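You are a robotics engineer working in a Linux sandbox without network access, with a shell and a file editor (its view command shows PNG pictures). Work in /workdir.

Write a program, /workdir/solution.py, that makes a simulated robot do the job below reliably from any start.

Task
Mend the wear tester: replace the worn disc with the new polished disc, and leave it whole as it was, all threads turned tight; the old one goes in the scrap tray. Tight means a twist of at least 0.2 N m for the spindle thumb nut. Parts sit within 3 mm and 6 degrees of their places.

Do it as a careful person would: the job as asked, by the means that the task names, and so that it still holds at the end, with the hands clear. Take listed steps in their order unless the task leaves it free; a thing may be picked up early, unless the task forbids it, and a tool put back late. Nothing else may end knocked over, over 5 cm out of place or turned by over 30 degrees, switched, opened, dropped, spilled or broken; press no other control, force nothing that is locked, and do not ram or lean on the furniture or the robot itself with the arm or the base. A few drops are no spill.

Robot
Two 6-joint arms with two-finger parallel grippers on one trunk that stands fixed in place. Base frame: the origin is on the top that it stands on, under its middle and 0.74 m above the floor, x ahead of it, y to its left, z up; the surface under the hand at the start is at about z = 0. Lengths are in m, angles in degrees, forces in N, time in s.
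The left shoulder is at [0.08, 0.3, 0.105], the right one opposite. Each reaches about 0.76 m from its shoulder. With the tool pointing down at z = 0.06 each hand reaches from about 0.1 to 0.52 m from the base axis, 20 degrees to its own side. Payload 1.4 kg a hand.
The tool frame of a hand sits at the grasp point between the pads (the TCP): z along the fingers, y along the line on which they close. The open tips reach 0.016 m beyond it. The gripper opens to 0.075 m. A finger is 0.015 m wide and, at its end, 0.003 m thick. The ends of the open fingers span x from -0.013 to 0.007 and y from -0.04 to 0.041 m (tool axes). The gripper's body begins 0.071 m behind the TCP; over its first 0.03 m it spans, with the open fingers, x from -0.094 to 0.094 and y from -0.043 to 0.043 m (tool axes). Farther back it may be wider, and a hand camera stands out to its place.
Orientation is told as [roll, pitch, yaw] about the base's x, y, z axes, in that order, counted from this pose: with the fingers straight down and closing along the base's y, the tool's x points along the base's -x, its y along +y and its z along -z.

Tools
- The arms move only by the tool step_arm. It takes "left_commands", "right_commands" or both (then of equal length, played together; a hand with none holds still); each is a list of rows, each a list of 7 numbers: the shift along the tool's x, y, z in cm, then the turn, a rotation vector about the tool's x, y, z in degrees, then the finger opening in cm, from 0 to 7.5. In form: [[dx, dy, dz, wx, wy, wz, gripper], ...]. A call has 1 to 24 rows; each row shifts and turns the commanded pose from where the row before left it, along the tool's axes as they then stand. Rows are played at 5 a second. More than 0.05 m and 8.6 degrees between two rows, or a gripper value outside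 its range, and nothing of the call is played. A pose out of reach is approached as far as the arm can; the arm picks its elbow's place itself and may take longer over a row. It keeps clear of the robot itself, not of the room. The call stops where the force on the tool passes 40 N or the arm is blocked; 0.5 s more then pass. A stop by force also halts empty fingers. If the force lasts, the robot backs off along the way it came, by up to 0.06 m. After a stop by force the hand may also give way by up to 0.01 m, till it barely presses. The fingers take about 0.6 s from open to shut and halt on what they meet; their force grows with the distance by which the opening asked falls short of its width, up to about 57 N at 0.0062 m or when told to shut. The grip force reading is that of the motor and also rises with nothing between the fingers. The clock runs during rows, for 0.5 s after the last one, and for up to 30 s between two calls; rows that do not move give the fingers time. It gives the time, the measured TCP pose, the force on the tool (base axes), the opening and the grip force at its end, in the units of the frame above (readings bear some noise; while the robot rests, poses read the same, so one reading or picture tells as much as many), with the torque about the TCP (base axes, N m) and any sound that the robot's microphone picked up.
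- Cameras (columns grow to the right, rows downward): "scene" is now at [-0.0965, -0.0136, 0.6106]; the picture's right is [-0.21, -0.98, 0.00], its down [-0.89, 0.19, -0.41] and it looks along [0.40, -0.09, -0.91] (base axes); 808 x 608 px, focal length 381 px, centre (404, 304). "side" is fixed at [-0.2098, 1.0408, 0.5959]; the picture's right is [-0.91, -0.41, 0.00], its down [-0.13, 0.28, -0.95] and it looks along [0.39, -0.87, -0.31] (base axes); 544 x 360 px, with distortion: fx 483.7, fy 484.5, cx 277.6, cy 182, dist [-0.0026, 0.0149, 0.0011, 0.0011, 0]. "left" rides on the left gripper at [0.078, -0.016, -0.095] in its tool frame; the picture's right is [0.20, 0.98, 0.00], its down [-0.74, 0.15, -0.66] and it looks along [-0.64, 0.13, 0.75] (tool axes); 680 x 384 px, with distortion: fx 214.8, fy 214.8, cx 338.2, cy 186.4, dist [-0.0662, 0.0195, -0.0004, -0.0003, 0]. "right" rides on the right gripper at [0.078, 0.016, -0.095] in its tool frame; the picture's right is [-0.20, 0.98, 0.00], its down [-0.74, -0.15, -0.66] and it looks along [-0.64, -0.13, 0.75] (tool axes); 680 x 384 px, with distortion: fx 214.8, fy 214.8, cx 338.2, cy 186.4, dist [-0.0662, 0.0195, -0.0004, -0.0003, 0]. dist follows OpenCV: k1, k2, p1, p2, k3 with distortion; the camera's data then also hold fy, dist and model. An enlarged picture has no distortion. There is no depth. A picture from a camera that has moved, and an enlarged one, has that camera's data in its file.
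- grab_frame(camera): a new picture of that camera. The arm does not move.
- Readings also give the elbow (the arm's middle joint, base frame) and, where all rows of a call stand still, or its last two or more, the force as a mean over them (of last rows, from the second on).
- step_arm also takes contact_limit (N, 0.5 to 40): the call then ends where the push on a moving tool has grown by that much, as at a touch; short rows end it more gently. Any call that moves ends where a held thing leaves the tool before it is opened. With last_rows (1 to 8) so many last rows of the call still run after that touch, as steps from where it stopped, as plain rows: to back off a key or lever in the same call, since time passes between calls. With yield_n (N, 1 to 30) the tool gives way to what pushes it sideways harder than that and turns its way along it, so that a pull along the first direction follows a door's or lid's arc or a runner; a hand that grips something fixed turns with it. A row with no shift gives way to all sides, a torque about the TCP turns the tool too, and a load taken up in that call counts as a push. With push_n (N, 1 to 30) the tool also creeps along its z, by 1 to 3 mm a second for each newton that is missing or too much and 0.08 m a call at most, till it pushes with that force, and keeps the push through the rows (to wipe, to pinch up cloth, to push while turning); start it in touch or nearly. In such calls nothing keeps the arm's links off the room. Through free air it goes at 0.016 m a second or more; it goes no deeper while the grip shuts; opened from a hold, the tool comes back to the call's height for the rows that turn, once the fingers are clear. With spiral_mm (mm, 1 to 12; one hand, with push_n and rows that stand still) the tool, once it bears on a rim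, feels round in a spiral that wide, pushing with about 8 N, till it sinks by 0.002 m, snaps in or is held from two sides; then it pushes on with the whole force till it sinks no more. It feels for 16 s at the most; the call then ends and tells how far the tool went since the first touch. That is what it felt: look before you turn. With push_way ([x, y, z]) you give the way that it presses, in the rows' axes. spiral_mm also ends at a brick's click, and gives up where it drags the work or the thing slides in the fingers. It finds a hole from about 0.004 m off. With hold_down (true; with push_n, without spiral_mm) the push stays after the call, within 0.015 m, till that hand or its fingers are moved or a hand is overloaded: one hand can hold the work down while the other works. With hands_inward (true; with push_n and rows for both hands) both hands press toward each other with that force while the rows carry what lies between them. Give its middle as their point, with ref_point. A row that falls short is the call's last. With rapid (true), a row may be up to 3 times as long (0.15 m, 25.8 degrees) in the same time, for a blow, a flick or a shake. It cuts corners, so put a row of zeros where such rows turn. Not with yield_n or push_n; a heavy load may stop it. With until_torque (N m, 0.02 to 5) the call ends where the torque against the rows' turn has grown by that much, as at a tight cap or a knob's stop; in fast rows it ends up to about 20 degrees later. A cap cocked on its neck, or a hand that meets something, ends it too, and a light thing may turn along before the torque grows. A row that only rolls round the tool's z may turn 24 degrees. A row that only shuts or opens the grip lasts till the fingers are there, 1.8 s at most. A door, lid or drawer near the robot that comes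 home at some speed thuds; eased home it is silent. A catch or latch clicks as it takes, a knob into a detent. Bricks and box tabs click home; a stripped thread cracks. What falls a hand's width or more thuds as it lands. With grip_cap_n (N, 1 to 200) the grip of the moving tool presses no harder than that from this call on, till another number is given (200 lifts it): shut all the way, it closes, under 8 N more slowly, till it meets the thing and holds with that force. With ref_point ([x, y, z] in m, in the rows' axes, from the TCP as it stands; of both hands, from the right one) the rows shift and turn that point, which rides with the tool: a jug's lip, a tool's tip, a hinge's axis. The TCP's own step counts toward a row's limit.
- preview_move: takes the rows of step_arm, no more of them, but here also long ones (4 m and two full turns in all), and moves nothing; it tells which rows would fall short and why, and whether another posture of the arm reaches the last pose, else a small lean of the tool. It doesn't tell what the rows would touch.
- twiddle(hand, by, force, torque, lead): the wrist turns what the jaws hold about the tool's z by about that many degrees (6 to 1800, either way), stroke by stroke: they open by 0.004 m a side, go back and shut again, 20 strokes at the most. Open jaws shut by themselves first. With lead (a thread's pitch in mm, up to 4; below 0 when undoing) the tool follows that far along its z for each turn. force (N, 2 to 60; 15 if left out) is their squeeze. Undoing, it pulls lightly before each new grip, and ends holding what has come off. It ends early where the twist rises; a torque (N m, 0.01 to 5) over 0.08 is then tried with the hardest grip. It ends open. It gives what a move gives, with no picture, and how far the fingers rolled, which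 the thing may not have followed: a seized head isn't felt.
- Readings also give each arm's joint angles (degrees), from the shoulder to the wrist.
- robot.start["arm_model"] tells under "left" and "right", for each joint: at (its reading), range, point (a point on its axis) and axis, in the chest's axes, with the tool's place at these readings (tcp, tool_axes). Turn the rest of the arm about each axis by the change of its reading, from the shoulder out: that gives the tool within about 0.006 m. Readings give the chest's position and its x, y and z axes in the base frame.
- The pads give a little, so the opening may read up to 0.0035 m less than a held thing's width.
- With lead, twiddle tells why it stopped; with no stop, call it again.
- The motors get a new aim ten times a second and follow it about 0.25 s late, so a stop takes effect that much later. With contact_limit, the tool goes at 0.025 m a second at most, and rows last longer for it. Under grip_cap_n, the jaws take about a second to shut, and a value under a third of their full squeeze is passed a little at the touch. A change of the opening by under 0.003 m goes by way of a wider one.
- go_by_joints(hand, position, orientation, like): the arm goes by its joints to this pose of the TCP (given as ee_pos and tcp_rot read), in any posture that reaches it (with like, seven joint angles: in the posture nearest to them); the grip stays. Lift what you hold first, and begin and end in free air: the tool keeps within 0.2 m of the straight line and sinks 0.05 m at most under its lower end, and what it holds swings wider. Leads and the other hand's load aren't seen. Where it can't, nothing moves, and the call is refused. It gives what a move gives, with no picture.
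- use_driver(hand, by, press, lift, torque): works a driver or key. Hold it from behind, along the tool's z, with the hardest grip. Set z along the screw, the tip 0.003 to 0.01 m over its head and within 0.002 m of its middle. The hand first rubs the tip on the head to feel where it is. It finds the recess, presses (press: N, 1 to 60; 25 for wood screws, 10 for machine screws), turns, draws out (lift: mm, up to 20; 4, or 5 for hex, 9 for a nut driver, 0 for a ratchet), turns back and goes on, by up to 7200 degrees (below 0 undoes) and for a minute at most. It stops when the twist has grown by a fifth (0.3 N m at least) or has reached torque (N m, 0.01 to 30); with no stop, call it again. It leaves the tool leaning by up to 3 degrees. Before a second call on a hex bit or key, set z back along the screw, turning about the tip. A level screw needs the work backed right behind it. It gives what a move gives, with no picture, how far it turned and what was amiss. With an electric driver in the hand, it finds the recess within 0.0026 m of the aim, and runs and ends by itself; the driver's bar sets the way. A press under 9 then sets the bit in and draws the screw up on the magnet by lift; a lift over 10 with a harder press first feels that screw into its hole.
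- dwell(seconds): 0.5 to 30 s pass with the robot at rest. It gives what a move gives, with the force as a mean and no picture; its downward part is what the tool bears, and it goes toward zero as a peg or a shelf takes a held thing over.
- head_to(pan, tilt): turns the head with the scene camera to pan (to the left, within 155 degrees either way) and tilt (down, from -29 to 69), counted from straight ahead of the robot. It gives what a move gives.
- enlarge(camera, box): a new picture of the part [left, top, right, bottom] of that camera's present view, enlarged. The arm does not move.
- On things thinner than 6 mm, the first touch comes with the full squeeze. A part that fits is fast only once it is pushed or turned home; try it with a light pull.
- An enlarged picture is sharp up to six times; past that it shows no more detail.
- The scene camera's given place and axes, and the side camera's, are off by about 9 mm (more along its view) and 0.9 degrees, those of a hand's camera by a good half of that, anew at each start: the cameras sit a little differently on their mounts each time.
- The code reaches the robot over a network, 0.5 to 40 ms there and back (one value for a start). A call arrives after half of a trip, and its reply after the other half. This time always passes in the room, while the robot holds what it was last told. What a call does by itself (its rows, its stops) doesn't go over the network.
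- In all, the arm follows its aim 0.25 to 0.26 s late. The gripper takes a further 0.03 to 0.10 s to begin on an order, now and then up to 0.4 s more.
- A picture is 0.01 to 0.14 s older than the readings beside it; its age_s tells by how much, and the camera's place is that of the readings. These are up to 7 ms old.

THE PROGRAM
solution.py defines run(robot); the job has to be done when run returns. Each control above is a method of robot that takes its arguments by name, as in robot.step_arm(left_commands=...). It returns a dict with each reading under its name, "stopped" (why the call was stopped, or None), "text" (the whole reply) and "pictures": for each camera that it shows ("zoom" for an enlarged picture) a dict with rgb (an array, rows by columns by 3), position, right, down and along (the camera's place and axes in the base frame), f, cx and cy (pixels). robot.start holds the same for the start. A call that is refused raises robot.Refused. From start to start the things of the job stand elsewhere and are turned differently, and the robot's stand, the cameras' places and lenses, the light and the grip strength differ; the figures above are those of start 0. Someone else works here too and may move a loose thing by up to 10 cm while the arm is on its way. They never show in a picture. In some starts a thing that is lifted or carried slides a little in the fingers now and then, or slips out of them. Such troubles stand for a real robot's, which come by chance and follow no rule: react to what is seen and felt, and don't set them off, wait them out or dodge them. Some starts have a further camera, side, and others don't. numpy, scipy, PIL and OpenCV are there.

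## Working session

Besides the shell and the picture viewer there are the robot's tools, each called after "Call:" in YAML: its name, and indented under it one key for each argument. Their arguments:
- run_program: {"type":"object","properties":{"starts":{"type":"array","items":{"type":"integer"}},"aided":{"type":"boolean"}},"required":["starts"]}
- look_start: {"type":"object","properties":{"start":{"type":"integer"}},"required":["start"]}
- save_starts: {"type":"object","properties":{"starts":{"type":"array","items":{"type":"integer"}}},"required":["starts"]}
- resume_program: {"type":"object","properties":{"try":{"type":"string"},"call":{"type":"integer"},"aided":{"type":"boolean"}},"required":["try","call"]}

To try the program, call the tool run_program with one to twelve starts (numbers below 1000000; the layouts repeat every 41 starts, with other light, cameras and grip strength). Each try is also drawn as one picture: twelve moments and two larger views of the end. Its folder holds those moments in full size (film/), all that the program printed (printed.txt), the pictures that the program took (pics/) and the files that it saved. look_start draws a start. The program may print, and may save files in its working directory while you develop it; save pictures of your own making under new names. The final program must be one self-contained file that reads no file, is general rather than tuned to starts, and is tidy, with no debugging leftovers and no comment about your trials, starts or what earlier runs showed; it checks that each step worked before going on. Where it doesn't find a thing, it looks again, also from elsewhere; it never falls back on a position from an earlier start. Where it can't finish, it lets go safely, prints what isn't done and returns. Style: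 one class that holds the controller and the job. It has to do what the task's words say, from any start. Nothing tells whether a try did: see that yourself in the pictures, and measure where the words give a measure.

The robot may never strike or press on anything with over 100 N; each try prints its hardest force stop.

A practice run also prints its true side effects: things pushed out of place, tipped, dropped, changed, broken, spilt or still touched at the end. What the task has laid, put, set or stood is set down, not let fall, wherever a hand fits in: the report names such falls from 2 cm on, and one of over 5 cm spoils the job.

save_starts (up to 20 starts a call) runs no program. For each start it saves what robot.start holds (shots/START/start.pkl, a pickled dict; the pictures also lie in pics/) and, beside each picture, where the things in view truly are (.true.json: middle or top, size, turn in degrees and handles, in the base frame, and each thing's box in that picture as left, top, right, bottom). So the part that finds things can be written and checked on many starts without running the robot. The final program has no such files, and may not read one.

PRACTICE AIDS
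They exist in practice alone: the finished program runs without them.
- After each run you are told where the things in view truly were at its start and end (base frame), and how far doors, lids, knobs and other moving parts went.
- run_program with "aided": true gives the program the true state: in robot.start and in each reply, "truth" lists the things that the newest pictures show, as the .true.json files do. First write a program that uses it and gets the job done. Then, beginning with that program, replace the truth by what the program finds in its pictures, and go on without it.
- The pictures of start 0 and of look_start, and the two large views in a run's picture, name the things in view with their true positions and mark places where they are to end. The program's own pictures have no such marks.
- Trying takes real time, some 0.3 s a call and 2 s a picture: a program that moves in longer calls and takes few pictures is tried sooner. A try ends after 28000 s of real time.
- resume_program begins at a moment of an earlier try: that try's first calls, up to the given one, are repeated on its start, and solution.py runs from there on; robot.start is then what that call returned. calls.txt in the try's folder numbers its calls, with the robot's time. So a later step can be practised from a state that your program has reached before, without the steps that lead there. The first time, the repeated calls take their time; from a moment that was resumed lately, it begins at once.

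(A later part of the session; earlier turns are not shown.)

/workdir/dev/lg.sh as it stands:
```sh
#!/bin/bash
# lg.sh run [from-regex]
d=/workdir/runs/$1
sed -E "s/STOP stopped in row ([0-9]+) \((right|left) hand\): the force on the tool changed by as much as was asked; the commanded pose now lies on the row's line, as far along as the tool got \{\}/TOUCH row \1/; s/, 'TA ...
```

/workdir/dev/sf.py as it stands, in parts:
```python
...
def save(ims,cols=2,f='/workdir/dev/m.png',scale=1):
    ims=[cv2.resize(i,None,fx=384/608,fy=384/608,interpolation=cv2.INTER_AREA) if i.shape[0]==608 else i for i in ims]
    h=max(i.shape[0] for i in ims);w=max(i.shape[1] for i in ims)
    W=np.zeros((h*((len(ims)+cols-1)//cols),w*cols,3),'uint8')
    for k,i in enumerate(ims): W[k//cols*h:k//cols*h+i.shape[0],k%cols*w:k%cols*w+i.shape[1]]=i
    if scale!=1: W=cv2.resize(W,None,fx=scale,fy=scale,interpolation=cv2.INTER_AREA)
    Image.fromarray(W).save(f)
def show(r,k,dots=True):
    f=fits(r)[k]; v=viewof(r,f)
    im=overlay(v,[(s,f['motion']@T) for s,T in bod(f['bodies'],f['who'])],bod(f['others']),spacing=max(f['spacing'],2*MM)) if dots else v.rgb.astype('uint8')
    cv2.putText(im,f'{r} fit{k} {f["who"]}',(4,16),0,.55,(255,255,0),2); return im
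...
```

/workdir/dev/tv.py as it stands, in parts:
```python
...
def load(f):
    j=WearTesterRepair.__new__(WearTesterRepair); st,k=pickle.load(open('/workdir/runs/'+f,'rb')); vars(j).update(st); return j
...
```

```bash
cd /workdir/dev; W=190 ./lg.sh 024_start12 'TEST DROP' | grep -v 'fit[0-9]* identify' | head -120
```

```text
!! TEST DROP ('nut', 'table') #139
!! #140 the nut slipped out of the fingers
!! back off #140
  #141 fingers 56 gap 55.1 force 0.1 F[-1.1, -1.5, -1.7]
== nut -> table #142 t=243.6
  #143 travel right [ 51 344 163  -3   0   0] cpu 0.1
  #144 fit46 look_at ['worn disc'] d[-3.2 0.6 1.6|0.3 -0.0 0.1] share 0.87 n 643 ev 260
  identify 2 guesses cpu 0.2
  identify 44 guesses cpu 3.1
  #147 examine nut table mid [ 0.289 -0.111  0.049] tilt 180 yaw 1 | truth [0.28, -0.108, 0.052] tilt 180 yaw -53.0
  #148 travel right [ 40 298 119   0   0   0] cpu 0.0
  #149 fit93 look_at ['worn disc'] d[0.3 1.0 -1.1|0.1 -0.2 -0.3] share 0.88 n 576 ev 247
  identify 23 guesses cpu 2.6
  #150 examined False nut table mid [ 0.289 -0.111  0.049] tilt 180 yaw 1 | truth [0.28, -0.108, 0.052] tilt 180 yaw -53.0
  identify 22 guesses cpu 4.1
  #153 travel right [-45 200 210 -20   0   0] cpu 0.6
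  identify 44 guesses cpu 3.0
  #155 examine nut table mid [ 0.287 -0.11   0.049] tilt 180 yaw 0 | truth [0.28, -0.108, 0.052] tilt 180 yaw -53.0
  #157 travel right [ 40 296 119   0   0   0] cpu 0.6
  #158 fit183 look_at ['worn disc'] d[-0.7 -0.3 -0.2|0.1 0.0 0.1] share 0.88 n 542 ev 246
  identify 23 guesses cpu 0.8
  #159 examined False nut table mid [ 0.287 -0.11   0.049] tilt 180 yaw 0 | truth [0.28, -0.108, 0.052] tilt 180 yaw -53.0
  identify 22 guesses cpu 3.8
  identify 22 guesses cpu 3.0
  #161 examine nut table mid [ 0.562 -0.324  0.011] tilt 15 yaw 80 | truth [0.28, -0.108, 0.052] tilt 180 yaw -53.0
  #162 travel right [-40 200 210 -20   0   0] cpu 0.6
  #163 fingers 75 gap 74.9 force 0.1 F[0.2, 0.2, 1.0]
  #164 fit251 calibrate [] d[2.4 5.5 -4.5|0.1 0.3 0.3] share 0.86 n 152 ev 83
  #165 travel left [-57 200 210 -20   0   0] cpu 0.1
  #166 fit252 look_at ['worn disc'] d[-8.4 1.3 3.9|-0.9 -1.8 5.0] share 0.95 n 752 ev 361
  #167 step_arm {} STOP None {'left hand out of reach, approached as far as the arm can': "row 17 (row 17: the arm can't take that pose from this posture; short by 0.005 m and 6.0 degrees)"}
  #167 found nut table mid [ 0.562 -0.324  0.011] tilt 15 yaw 80 | truth [0.28, -0.108, 0.052] tilt 180 yaw -53.0
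!! #167 the left arm was stopped on its way
!! back off #167
  #168 fingers 95 gap 74.9 force 0.0 F[0.3, 1.5, -0.3]
== nut -> table #169 t=304.3
  plan merit 3.4 right [ -3 502  20 -11  37  59] w 27 down 8->0 cpu 0.6
  #171 travel left [ -1 337 125   1   0   1] cpu 0.2
  #173 travel right [ -6 496  55  -8  38  63] cpu 1.0
  #174 fit253 look_at ['nut'] d[0.0 0.0 0.0|0.0 0.0 0.0] share 0.00 n 0 ev -5
!! #174 the nut is not where it was
!! back off #174
  #175 fingers 66 gap 65.7 force 0.1 F[-13.8, -3.1, 26.5]
== nut -> table #176 t=326.4
  #177 travel right [ 51 344 163  -3   0   0] cpu 1.6
  #178 fit254 look_at ['worn disc'] d[-0.3 -1.1 1.0|-0.1 0.2 0.3] share 0.88 n 649 ev 261
  identify 2 guesses cpu 0.2
  identify 44 guesses cpu 3.3
  #181 examine nut table mid [ 0.29  -0.111  0.049] tilt 180 yaw 1 | truth [0.28, -0.108, 0.052] tilt 180 yaw -53.0
  #182 travel right [ 40 298 119   0   0   0] cpu 0.0
  #183 fit301 look_at ['worn disc'] d[1.0 1.5 -1.1|-0.1 -0.3 -0.3] share 0.88 n 576 ev 250
  identify 23 guesses cpu 2.8
  #184 examined False nut table mid [ 0.29  -0.111  0.049] tilt 180 yaw 1 | truth [0.28, -0.108, 0.052] tilt 180 yaw -53.0
  identify 22 guesses cpu 4.0
  #187 travel right [-45 200 210 -20   0   0] cpu 0.6
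  identify 22 guesses cpu 4.0
  identify 22 guesses cpu 4.2
  #190 examine nut table mid [ 0.594 -0.561  0.013] tilt 46 yaw 98 | truth [0.28, -0.108, 0.052] tilt 180 yaw -53.0
  #191 step_arm {} STOP None {'left hand out of reach, approached as far as the arm can': "row 20 (row 20: the arm can't take that pose from this posture; short by 0.004 m and 6.0 degrees)"}
  #191 found nut table mid [ 0.594 -0.561  0.013] tilt 46 yaw 98 | truth [0.28, -0.108, 0.052] tilt 180 yaw -53.0
!! #191 the left arm was stopped on its way
!! back off #191
  #192 fingers 95 gap 74.9 force 0.1 F[-3.0, 1.9, -0.9]
== nut -> table #193 t=387.2
  plan merit 4.1 right [-26 590  18 -37  -8 -13] w 27 down 0->0 cpu 0.3
  #194 travel left [ -1 337 125   1   0   1] cpu 0.6
  #195 travel right [-25 565  51 -37  -8 -13] cpu 0.1
  #196 fit391 look_at ['nut'] d[0.0 0.0 0.0|0.0 0.0 0.0] share 0.00 n 0 ev 0
!! #196 the nut is not where it was
!! back off #196
  #197 step_arm {} STOP stopped in row 3 (right hand): the arm was blocked (hand on something outside); the commanded pose is now the measured one {'stops so far': 1} F[0.1, -0.7, 0.6] M[0.0
  #197 fingers 66 gap 66.4 force 0.1 F[0.1, -0.7, 0.6]
  #198 step_arm {} STOP None {'stops so far': 1} F[-4.2, 1.4, -1.6] M[-0.02, 0.02, 0.0] gap 0.0664
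== nut -> table #198 t=401.8
  #199 step_arm {} STOP None {'stops so far': 1} F[-8.6, -2.6, -8.1] M[0.13, -0.05, -0.04] gap 0.0749
  #200 step_arm {} STOP None {'stops so far': 1} F[-0.6, -1.7, 0.9] M[-0.01, -0.06, -0.04] gap 0.0749
  #200 travel right [ 51 344 163  -3   0   0] cpu 0.6
  #201 fit392 look_at ['worn disc'] d[-1.3 -2.0 1.2|-0.1 0.3 0.4] share 0.86 n 656 ev 259
  identify 2 guesses cpu 0.2
  identify 22 guesses cpu 4.2
  identify 22 guesses cpu 3.8
  #205 examine nut table mid [0.469 0.184 0.013] tilt 90 yaw -168 | truth [0.28, -0.108, 0.052] tilt 180 yaw -53.0
  #206 step_arm {} STOP None {'stops so far': 1} F[0.0, 1.9, -1.2] M[0.07, 0.04, -0.06] gap 0.0749
  #206 travel right [-40 200 210 -20   0   0] cpu 1.1
  #207 step_arm {} STOP None {'stops so far': 1} F[-4.4, 1.0, 1.6] M[-0.1, -0.2, -0.02] gap 0.0749
  #207 travel left [-16 425  83   0   0   0] cpu 0.0
  identify 23 guesses cpu 4.7
  #208 examined False nut table mid [0.469 0.184 0.013] tilt 90 yaw -168 | truth [0.28, -0.108, 0.052] tilt 180 yaw -53.0
  identify 44 guesses cpu 3.3
  #209 examine nut table mid [ 0.287 -0.11   0.049] tilt 180 yaw 0 | truth [0.28, -0.108, 0.052] tilt 180 yaw -53.0
  #210 step_arm {} STOP None {'stops so far': 1} F[3.4, -0.6, 1.0] M[0.03, 0.01, 0.06] gap 0.0749
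  #210 travel left [ -1 337 125   1   0   1] cpu 0.0
  #211 step_arm {} STOP None {'stops so far': 1} F[2.2, 0.0, 2.3] M[-0.07, 0.04, -0.01] gap 0.0749
  #212 step_arm {} STOP None {'stops so far': 1} F[1.6, 0.6, 1.8] M[-0.04, -0.02, 0.02] gap 0.0749
  #212 travel right [ 40 296 119   0   0   0] cpu 0.7
  #213 fit506 look_at ['worn disc'] d[-0.1 1.1 -1.4|-0.0 -0.3 -0.3] share 0.85 n 548 ev 253
  identify 23 guesses cpu 0.7
  #214 examined False nut table mid [ 0.287 -0.11   0.049] tilt 180 yaw 0 | truth [0.28, -0.108, 0.052] tilt 180 yaw -53.0
  identify 22 guesses cpu 3.8
  #215 examine nut table mid [0.522 0.144 0.013] tilt 90 yaw -176 | truth [0.28, -0.108, 0.052] tilt 180 yaw -53.0
  #216 step_arm {} STOP None {'stops so far': 1} F[1.4, -0.2, 3.3] M[0.09, -0.01, 0.0] gap 0.0749
  #217 step_arm {} STOP None {'stops so far': 1} F[2.8, -1.5, 3.4] M[0.04, 0.0, -0.03] gap 0.0749
  #217 travel right [-40 200 210 -20   0   0] cpu 0.6
  #218 step_arm {} STOP None {'stops so far': 1} F[-9.7, 3.2, -0.9] M[-0.08, -0.24, 0.0] gap 0.0749
  #218 travel left [-19 487  83  -9   0   0] cpu 0.0
  identify 23 guesses cpu 4.6
  #219 examined False nut table mid [0.522 0.144 0.013] tilt 90 yaw -176 | truth [0.28, -0.108, 0.052] tilt 180 yaw -53.0
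  #220 step_arm {} STOP None {'stops so far': 1} F[2.8, 0.2, -0.8] M[0.01, 0.01, 0.03] gap 0.0749
  #220 travel left [ -1 337 125   1   0   1] cpu 0.0
  #221 step_arm {} STOP None {'stops so far': 1} F[0.6, 1.0, 0.4] M[-0.03, 0.02, -0.03] gap 0.0749
  #221 travel right [-45 200 210 -20   0   0] cpu 0.0
  identify 22 guesses cpu 3.9
  #223 examine nut table mid [ 0.487 -0.162  0.012] tilt 41 yaw 179 | truth [0.28, -0.108, 0.052] tilt 180 yaw -53.0
  #224 step_arm {} STOP None {'stops so far': 1} F[-10.4, -2.4, -2.4] M[-0.18, -0.3, -0.12] gap 0.0748
  #225 step_arm {} STOP None {'stops so far': 1} F[3.3, 1.4, 11.5] M[-0.29, -0.8, -0.06] gap 0.0748
  #225 travel right [ 18 448  82  -2   0   0] cpu 1.4
  identify 23 guesses cpu 4.5
  #226 examined False nut table mid [ 0.487 -0.162  0.012] tilt 41 yaw 179 | truth [0.28, -0.108, 0.052] tilt 180 yaw -53.0
  identify 22 guesses cpu 4.1
  #227 examine nut table mid [0.549 0.118 0.013] tilt 90 yaw 2 | truth [0.28, -0.108, 0.052] tilt 180 yaw -53.0
```

```bash
cd /workdir/dev; W=230 ./lg.sh 024_start15 | head -90
```

```text
  #2 fit0 fit_at ['worn disc'] d[19.6 -5.8 -7.8|0.0 0.0 1.4] share 0.52 n 467 ev 106
  #2 fit1 fit_at ['worn disc'] d[0.3 -3.3 -6.3|1.1 0.3 1.7] share 0.92 n 905 ev 446
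  #2 fit2 fit_at ['worn disc'] d[25.0 -14.2 -13.6|0.7 0.5 -5.3] share 0.32 n 255 ev -20
  #2 fit3 fit_at ['worn disc'] d[-23.1 11.3 -11.2|-1.3 -0.8 -7.4] share 0.34 n 269 ev 6
  #2 fit4 fit_at ['worn disc'] d[-16.0 17.0 -8.9|0.2 0.1 3.3] share 0.11 n 77 ev -114
  #2 fit5 fit_at ['worn disc'] d[1.1 19.5 -12.6|0.2 -0.1 -0.6] share 0.14 n 127 ev -133
  #3 fit6 fit_at ['worn disc'] d[0.0 -1.3 2.0|0.2 0.0 -0.0] share 0.94 n 844 ev 336
  #3 found tester table mid [ 0.327 -0.079  0.022] tilt 0 yaw -103 | truth [0.304, -0.08, 0.055] tilt 0 yaw -103.0
  #4 fit7 fit_at ['new disc'] d[1.0 -0.8 7.0|-0.2 0.0 0.6] share 0.85 n 370 ev 194
  #4 fit8 fit_at ['new disc'] d[-16.0 52.1 44.3|-0.7 -1.9 5.1] share 0.43 n 171 ev 29
  #4 fit9 fit_at ['new disc'] d[-7.5 -7.4 28.3|0.4 -0.3 -0.9] share 0.51 n 226 ev 45
  #4 fit10 fit_at ['new disc'] d[18.0 -21.1 -66.1|0.5 0.8 -0.2] share 0.45 n 202 ev 37
  #5 fit11 fit_at ['new disc'] d[-0.4 0.6 0.9|0.2 0.1 0.0] share 0.87 n 379 ev 166
  #5 found stand table mid [ 0.22  -0.344  0.008] tilt 0 yaw 8 | truth [0.208, -0.339, 0.012] tilt 0 yaw -81.0
  #6 fit12 fit_at ['tray'] d[1.1 -1.3 -7.6|0.2 -0.0 1.6] share 0.88 n 232 ev 115
  #7 fit13 fit_at ['tray'] d[-9.9 -2.0 16.1|-0.2 0.1 -0.4] share 0.86 n 315 ev 107
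  #7 found tray table mid [0.281 0.141 0.014] tilt 0 yaw 9 | truth [0.262, 0.149, 0.014] tilt 0 yaw -80.0
  #8 fingers 75 gap 75.0 force 0.0 F[-0.2, 0.5, -0.2]
  #9 fit14 calibrate [] d[-0.4 1.7 -1.2|-0.1 0.1 -0.1] share 0.89 n 159 ev 95
  #10 travel right [ 40 200 210 -20   0   0] cpu 0.0
  #11 fit15 look_at ['worn disc'] d[14.6 -17.3 -13.3|-2.8 -2.6 -0.3] share 0.90 n 874 ev 390
== weight -> table #12 t=11.5
  plan merit 10.6 right [ 37 324 156 -20   0  -1] w 48 down 0->0 cpu 0.1
  #13 travel right [ 37 324 208 -20   0  -1] cpu 0.0
  #14 fit16 look_at ['worn disc'] d[-0.9 -1.1 0.7|0.1 0.1 -0.3] share 0.81 n 571 ev 183
  #15 descend z 178.4 calls 1 miss[-2.2 -0.3 1.7|0.3 -0.5 0.1] trim[1.6 -0.5 -3.6|-0.1 0.4 -0.3] F[1.0, -0.3, 1.7]
  #16 fit17 look_at ['worn disc'] d[-0.6 -0.7 0.3|-0.0 -0.0 0.1] share 0.80 n 530 ev 156
  #19 descend z 156.4 calls 3 miss[0.7 -1.5 -1.6|-0.3 0.3 -0.0] trim[0.4 0.9 0.1|0.3 -0.4 0.0] F[1.5, 0.4, 1.8]
  #20 fingers 0 gap 46.5 force 57.0 F[0.6, 0.4, 2.1]
  #21 step_arm {} STOP stopped in row 11 (right hand): the held thing left the tool; the commanded pose is now the measured one {} F[0.2, 0.1, -0.2] M[0.0, 0.03, 0.02] gap 0.0004
!! #21 the weight slipped out of the fingers
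!! back off #21
  #22 fingers 56 gap 56.3 force 0.0 F[-0.1, 0.7, 0.2]
== weight -> table #23 t=27.6
  #24 travel right [ 37 329 250 -24   0   0] cpu 0.0
  #25 fit18 look_at ['worn disc'] d[-0.1 0.9 -3.0|0.0 1.0 0.5] share 0.55 n 313 ev 87
  #26 fit19 identify ['weight'] d[-2.1 -1.8 3.3|1.1 -0.9 0.0] share 0.88 n 185 ev 77 tilt 1 z 139
  #26 fit20 identify ['weight'] d[-0.7 -0.1 -0.8|-0.0 -0.2 0.0] share 0.05 n 10 ev -37 tilt 0 z 168
  identify 2 guesses cpu 0.2
  #28 fit21 identify ['weight'] d[-3.6 11.8 0.3|0.6 -11.9 3.7] share 0.40 n 56 ev 10 tilt 12 z -4
  #28 fit23 identify ['weight'] d[-3.1 11.5 -0.3|18.8 -11.3 16.0] share 0.40 n 55 ev 9 tilt 16 z 3
  #28 fit25 identify ['weight'] d[0.1 12.5 -0.0|-7.1 -5.2 -7.4] share 0.34 n 59 ev 2 tilt 19 z 2
  identify 11 guesses cpu 1.6
  #29 fit32 identify ['weight'] d[7.3 10.4 -0.0|-4.5 2.7 0.4] share 0.33 n 65 ev 4 tilt 5 z -2
  #29 fit34 identify ['weight'] d[7.2 7.6 0.1|14.8 2.5 -3.8] share 0.28 n 62 ev 3 tilt 11 z 5
  #29 fit39 identify ['weight'] d[4.8 5.8 0.5|2.4 -0.7 14.4] share 0.28 n 60 ev -6 tilt 87 z 0
  identify 11 guesses cpu 1.9
  #30 travel right [-45 200 210 -20   0   0] cpu 0.4
  #32 fit43 identify ['weight'] d[7.3 10.4 0.0|-4.4 2.6 0.4] share 0.34 n 67 ev 5 tilt 5 z -2
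  #32 fit45 identify ['weight'] d[7.2 7.6 0.1|14.9 2.5 -3.8] share 0.27 n 60 ev 3 tilt 11 z 5
  #32 fit44 identify ['weight'] d[-10.9 2.9 -0.7|-1.3 5.1 1.5] share 0.24 n 55 ev -8 tilt 30 z -2
  identify 11 guesses cpu 1.9
  #33 fit54 identify ['weight'] d[2.6 13.1 0.6|0.6 -12.2 2.2] share 0.41 n 57 ev 12 tilt 12 z -4
  #33 fit56 identify ['weight'] d[2.9 12.7 0.1|18.9 -11.1 15.7] share 0.40 n 57 ev 9 tilt 15 z 3
  #33 fit57 identify ['weight'] d[4.5 13.8 0.1|4.4 8.4 7.2] share 0.34 n 55 ev 2 tilt 18 z 2
  identify 11 guesses cpu 1.4
  #34 fit73 identify ['weight'] d[-12.1 7.9 -0.8|-0.9 0.1 -6.2] share 0.32 n 66 ev -1 tilt 91 z -1
  #34 fit72 identify ['weight'] d[-1.6 -3.9 -0.0|-1.0 0.5 5.3] share 0.28 n 42 ev -7 tilt 91 z -0
  #34 fit74 identify ['weight'] d[-1.0 -5.9 0.1|-0.4 -0.3 4.2] share 0.19 n 40 ev -15 tilt 91 z -0
  identify 11 guesses cpu 1.9
  #35 fit77 identify ['weight'] d[9.2 -12.2 1.2|-0.8 1.5 1.0] share 0.26 n 58 ev -4 tilt 27 z 1
  #35 fit82 identify ['weight'] d[-8.4 11.5 -1.2|0.4 -0.8 -0.4] share 0.20 n 40 ev -13 tilt 89 z -1
  #35 fit84 identify ['weight'] d[-11.5 -1.0 -0.8|0.2 0.0 3.2] share 0.21 n 42 ev -13 tilt 90 z -1
  identify 11 guesses cpu 2.2
  #37 fit88 identify ['weight'] d[0.7 -4.7 -0.1|0.8 1.0 -1.1] share 0.43 n 58 ev 11 tilt 26 z -0
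  #37 fit87 identify ['weight'] d[-2.3 -5.3 -0.9|3.6 15.9 -0.6] share 0.45 n 52 ev 6 tilt 16 z -7
  #37 fit91 identify ['weight'] d[-9.5 -3.6 -0.6|3.4 2.0 2.5] share 0.25 n 25 ev -5 tilt 28 z -2
  identify 11 guesses cpu 1.4
  #37 examine weight table mid [ 0.45  -0.265  0.018] tilt 16 yaw -0 | truth [0.305, -0.096, 0.148] tilt 2 yaw -96.0
  #38 step_arm {} STOP stopped in row 21 (right hand): the force on the tool passed its limit at 40 N (the readings are from after the stop); the commanded pose is now the measured one {'stops so far': '1, the hardest at 40 N'} F[
  #38 found weight table mid [ 0.45  -0.265  0.018] tilt 16 yaw -0 | truth [0.305, -0.096, 0.148] tilt 2 yaw -96.0
!! #38 the right arm was stopped on its way
!! back off #38
  #39 step_arm {} STOP None {'stops so far': '1, the hardest at 40 N'} F[-1.5, -0.2, -1.5] M[-0.03, -0.01, 0.02] gap 0.0749
  #39 fingers 95 gap 74.9 force 0.1 F[-1.5, -0.2, -1.5]
  #40 step_arm {} STOP None {'stops so far': '1, the hardest at 40 N'} F[-0.4, 0.7, -1.7] M[-0.04, -0.03, 0.01] gap 0.0749
== weight -> table #40 t=55.2
  plan merit 5.0 right [  5 390  24 -18  -7 -20] w 48 down 0->0 cpu 0.7
  #41 step_arm {} STOP None {'stops so far': '1, the hardest at 40 N'} F[4.6, 0.3, 1.5] M[0.04, 0.06, 0.03] gap 0.0681
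  #41 travel right [  6 373  78 -17  -8 -21] cpu 0.0
  #42 fit98 look_at ['weight'] d[18.5 26.3 -0.4|5.8 7.8 -3.3] share 0.07 n 10 ev -20
!! #42 the weight is not where it was
!! back off #42
  #43 step_arm {} STOP None {'stops so far': '1, the hardest at 40 N'} F[-1.3, 0.1, -0.5] M[0.02, -0.01, -0.02] gap 0.075
  #43 fingers 88 gap 75.0 force 0.0 F[-1.3, 0.1, -0.5]
  #44 step_arm {} STOP None {'stops so far': '1, the hardest at 40 N'} F[0.2, -0.7, -1.7] M[0.04, -0.03, -0.01] gap 0.075
== weight -> table #44 t=62.5
  #45 step_arm {} STOP None {'stops so far': '1, the hardest at 40 N'} F[0.6, 0.7, 1.6] M[0.02, -0.05, -0.02] gap 0.075
  #45 travel right [ 37 329 250 -23   0   0] cpu 0.0
  #46 fit99 look_at ['worn disc'] d[-0.3 -1.1 0.6|-0.1 -0.5 -0.1] share 0.54 n 306 ev 89
```

```bash
cd /workdir/dev; W=190 ./lg.sh 024_start12 'TEST DROP' | grep -B1 -A6 '#149 fit93' | cut -c1-170; W=190 ./lg.sh 024_start12 'TEST DROP' | tail -45 | grep -v step_arm | cut -c1-170; python3 - <<'E'
import sys; sys.path.insert(0,'/workdir/dev')
from sf import *
os.path.exists('m.png') and os.remove('m.png')
save([show('024_start15',19),show('024_start12',93),show('024_start12',94),show('024_start12',72),show('024_start12',870),show('024_start12',242)],3,scale=.75)
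E
```

```text
  #148 travel right [ 40 298 119   0   0   0] cpu 0.0
  #149 fit93 look_at ['worn disc'] d[0.3 1.0 -1.1|0.1 -0.2 -0.3] share 0.88 n 576 ev 247
  #150 fit109 identify ['nut'] d[0.6 -1.0 1.2|2.0 -0.0 2.6] share 0.90 n 19 ev 9 tilt 155 z 40
  #150 fit98 identify ['nut'] d[0.6 -1.0 1.3|1.9 1.1 2.5] share 0.95 n 19 ev 8 tilt 24 z 39
  #150 fit96 identify ['nut'] d[3.8 1.6 -3.4|5.1 -4.2 -6.6] share 0.81 n 17 ev 7 tilt 22 z 34
  identify 23 guesses cpu 2.6
  #150 examined False nut table mid [ 0.289 -0.111  0.049] tilt 180 yaw 1 | truth [0.28, -0.108, 0.052] tilt 180 yaw -53.0
  #151 fit126 identify ['nut'] d[-13.1 -6.6 0.2|-2.9 -1.8 2.6] share 0.27 n 43 ev -8 tilt 93 z -0
  #259 descend z 63.1 calls 3 miss[0.6 -0.0 0.5|0.2 -0.2 0.0] trim[9.9 -3.9 -9.3|-1.8 -0.9 -0.6] F[0.1, 0.7, 0.8]
  #260 fingers 0 gap 25.9 force 50.2 F[0.9, 1.1, 0.9]
  #262 fit893 look_at_load ['nut'] d[-0.2 1.3 4.0|-0.0 0.5 0.0] share 0.32 n 26 ev -6
  parking [ 65 192  16  25 -13  27] 0->0 cpu 0.5
  #264 travel right [ 65 192  56  25 -13  27] cpu 0.0
  #265 descend z 27.6 calls 1 miss[2.6 -1.4 1.2|-0.0 -0.2 -0.2] trim[10.0 -2.4 -11.1|-2.1 -0.8 -0.5] F[-0.2, 0.4, 0.0]
  #268 touch high 2.9 off[-1.9 0.8 3.6|-0.2 0.1 0.2]
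  #269 fingers 47 gap 46.9 force 0.2 F[-0.4, -0.2, 1.5]
  #271 fit894 look_at ['nut'] d[-1.5 0.6 -11.0|0.2 -1.1 -0.0] share 0.67 n 85 ev 4
== washer -> table #271 t=590.7
  plan merit 10.4 right [ 51 345  83   0   0  22] w 28 down 0->0 cpu 0.1
  #272 travel right [ 51 345 124   0   0  22] cpu 0.6
  #273 fit895 look_at ['worn disc'] d[2.4 -1.6 -0.5|-0.3 0.3 -0.2] share 0.87 n 596 ev 231
  #274 descend z 95.7 calls 1 miss[1.8 -4.2 -2.9|-0.7 -0.5 -0.2] trim[10.0 0.9 -8.6|-0.9 -0.6 -1.0] F[-0.2, -0.2, 1.6]
  #275 fit896 look_at ['worn disc'] d[-0.2 0.6 -0.2|0.0 0.1 0.1] share 0.90 n 546 ev 215
  #276 descend z 82.8 calls 1 miss[0.3 -0.5 0.1|-0.1 -0.1 0.2] trim[11.9 -3.3 -11.6|-1.7 -1.1 -1.2] F[0.4, 1.9, 2.4]
  #277 fingers 0 gap 26.3 force 49.9 F[-0.1, 0.4, 1.8]
  #279 fit897 look_at_load ['washer'] d[0.9 0.2 0.1|0.0 -1.2 0.0] share 0.79 n 95 ev 31
  parking [ 20 237  17   1   1 -30] 0->0 cpu 0.6
  #281 travel right [ 20 237  57   1   1 -30] cpu 0.3
  #282 descend z 28.5 calls 1 miss[0.8 -2.1 1.6|-0.3 -0.3 -0.1] trim[8.2 -1.4 -8.0|-1.3 -0.5 -0.8] F[-0.4, -0.8, 0.5]
  #284 touch high 0.9 off[-0.4 2.7 1.3|0.4 0.2 0.1]
  #285 fingers 48 gap 48.3 force 0.1 F[0.5, 0.3, 3.3]
  #287 fit898 look_at ['washer'] d[0.8 0.1 1.8|0.5 0.7 -0.0] share 0.82 n 118 ev 31
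== worn disc -> tray #287 t=616.0
```

View /workdir/dev/m.png

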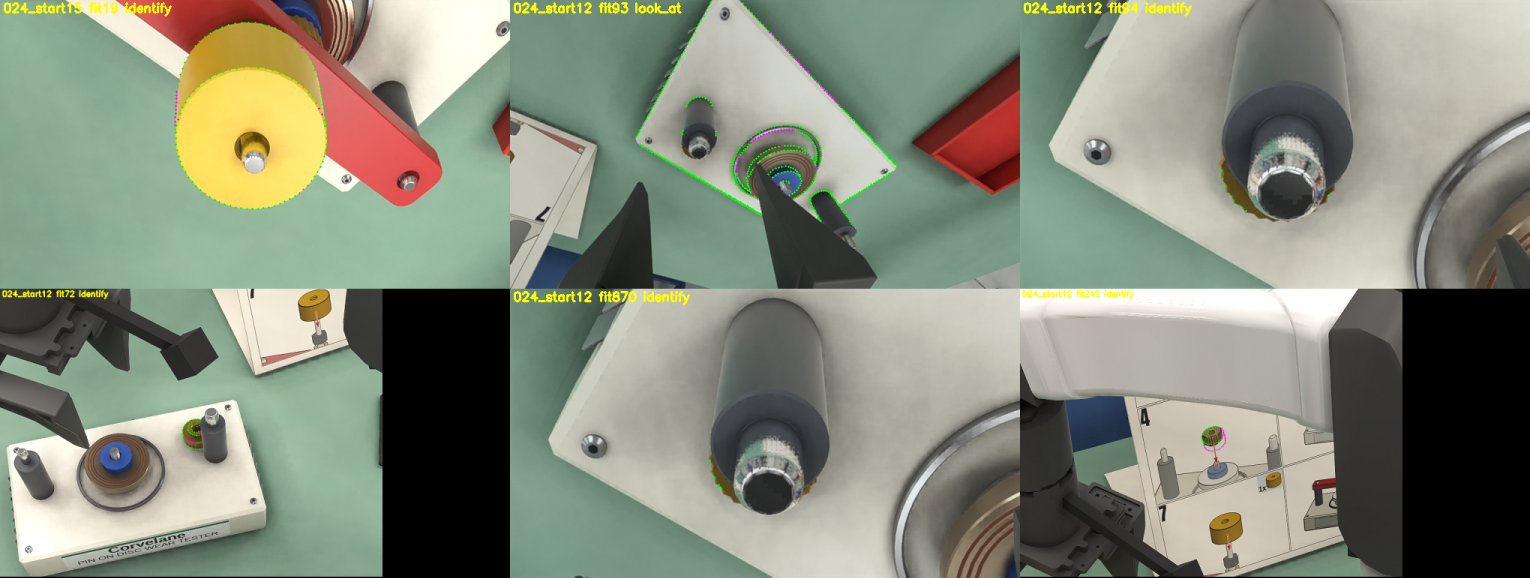

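```bash
cd /workdir/dev; ls ../runs/024_start15 ../runs/024_start15/film; python3 - <<'E'
import sys; sys.path.insert(0,'/workdir/dev')
from sf import *
os.path.exists('m.png') and os.remove('m.png')
a=np.array(Image.open('/workdir/shots/15/pics/'+sorted(f for f in os.listdir('/workdir/shots/15/pics') if 'scene' in f and f.endswith('png'))[0]).convert('RGB'))
save([a,show('024_start15',87)],2,scale=1)
import json,collections
H=collections.defaultdict(list)
for s in range(40):
    for f in glob.glob(f'/workdir/shots/{s}/pics/*.true.json'):
        d=json.load(open(f)); d=d if isinstance(d,list) else d.get('things',d)
        for t in d: H[t['name']].append((s,t.get('size'),t.get('centre') or t.get('top')))
for k,v in H.items(): print(k,len({x[0] for x in v}),v[0][1:])
E
```

```text
../runs/024_start15:
calls.txt
film
film.png
fits.pkl
log.txt
pics
printed.txt
solution.py
state_12.pkl
state_175.pkl
state_199.pkl
state_217.pkl
state_23.pkl
state_40.pkl
state_44.pkl
state_64.pkl
state_85.pkl

../runs/024_start15/film:
00_0s.png
01_6s.png
02_25s.png
03_44s.png
04_72s.png
05_89s.png
06_125s.png
07_159s.png
08_200s.png
09_250s.png
10_294s.png
11_338s.png
wear tester base 39 ([0.22, 0.124, 0.109], [0.256, -0.151, 0.055])
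polished disc 39 ([0.058, 0.058, 0.008], [0.181, -0.378, 0.02])
clamp washer 39 ([0.028, 0.028, 0.008], [0.265, -0.144, 0.07])
pin bridge 39 ([0.188, 0.028, 0.024], [0.262, -0.152, 0.105])
wear pin 39 ([0.024, 0.021, 0.102], [0.256, -0.165, 0.117])
pin weight 39 ([0.048, 0.048, 0.024], [0.256, -0.165, 0.148])
spindle thumb nut 38 ([0.027, 0.027, 0.015], [0.265, -0.144, 0.081])
worn disc 39 ([0.058, 0.058, 0.008], [0.265, -0.144, 0.062])
scrap tray floor 39 ([0.108, 0.108], [0.353, 0.082, 0.004])
leaflet 39 ([0.42, 0.193, 0.265], [0.521, -0.497, 0.133])
scrap tray 39 ([0.12, 0.12, 0.028], [0.353, 0.082, 0.014])
disc stand 39 ([0.084, 0.084, 0.024], [0.181, -0.378, 0.012])
```

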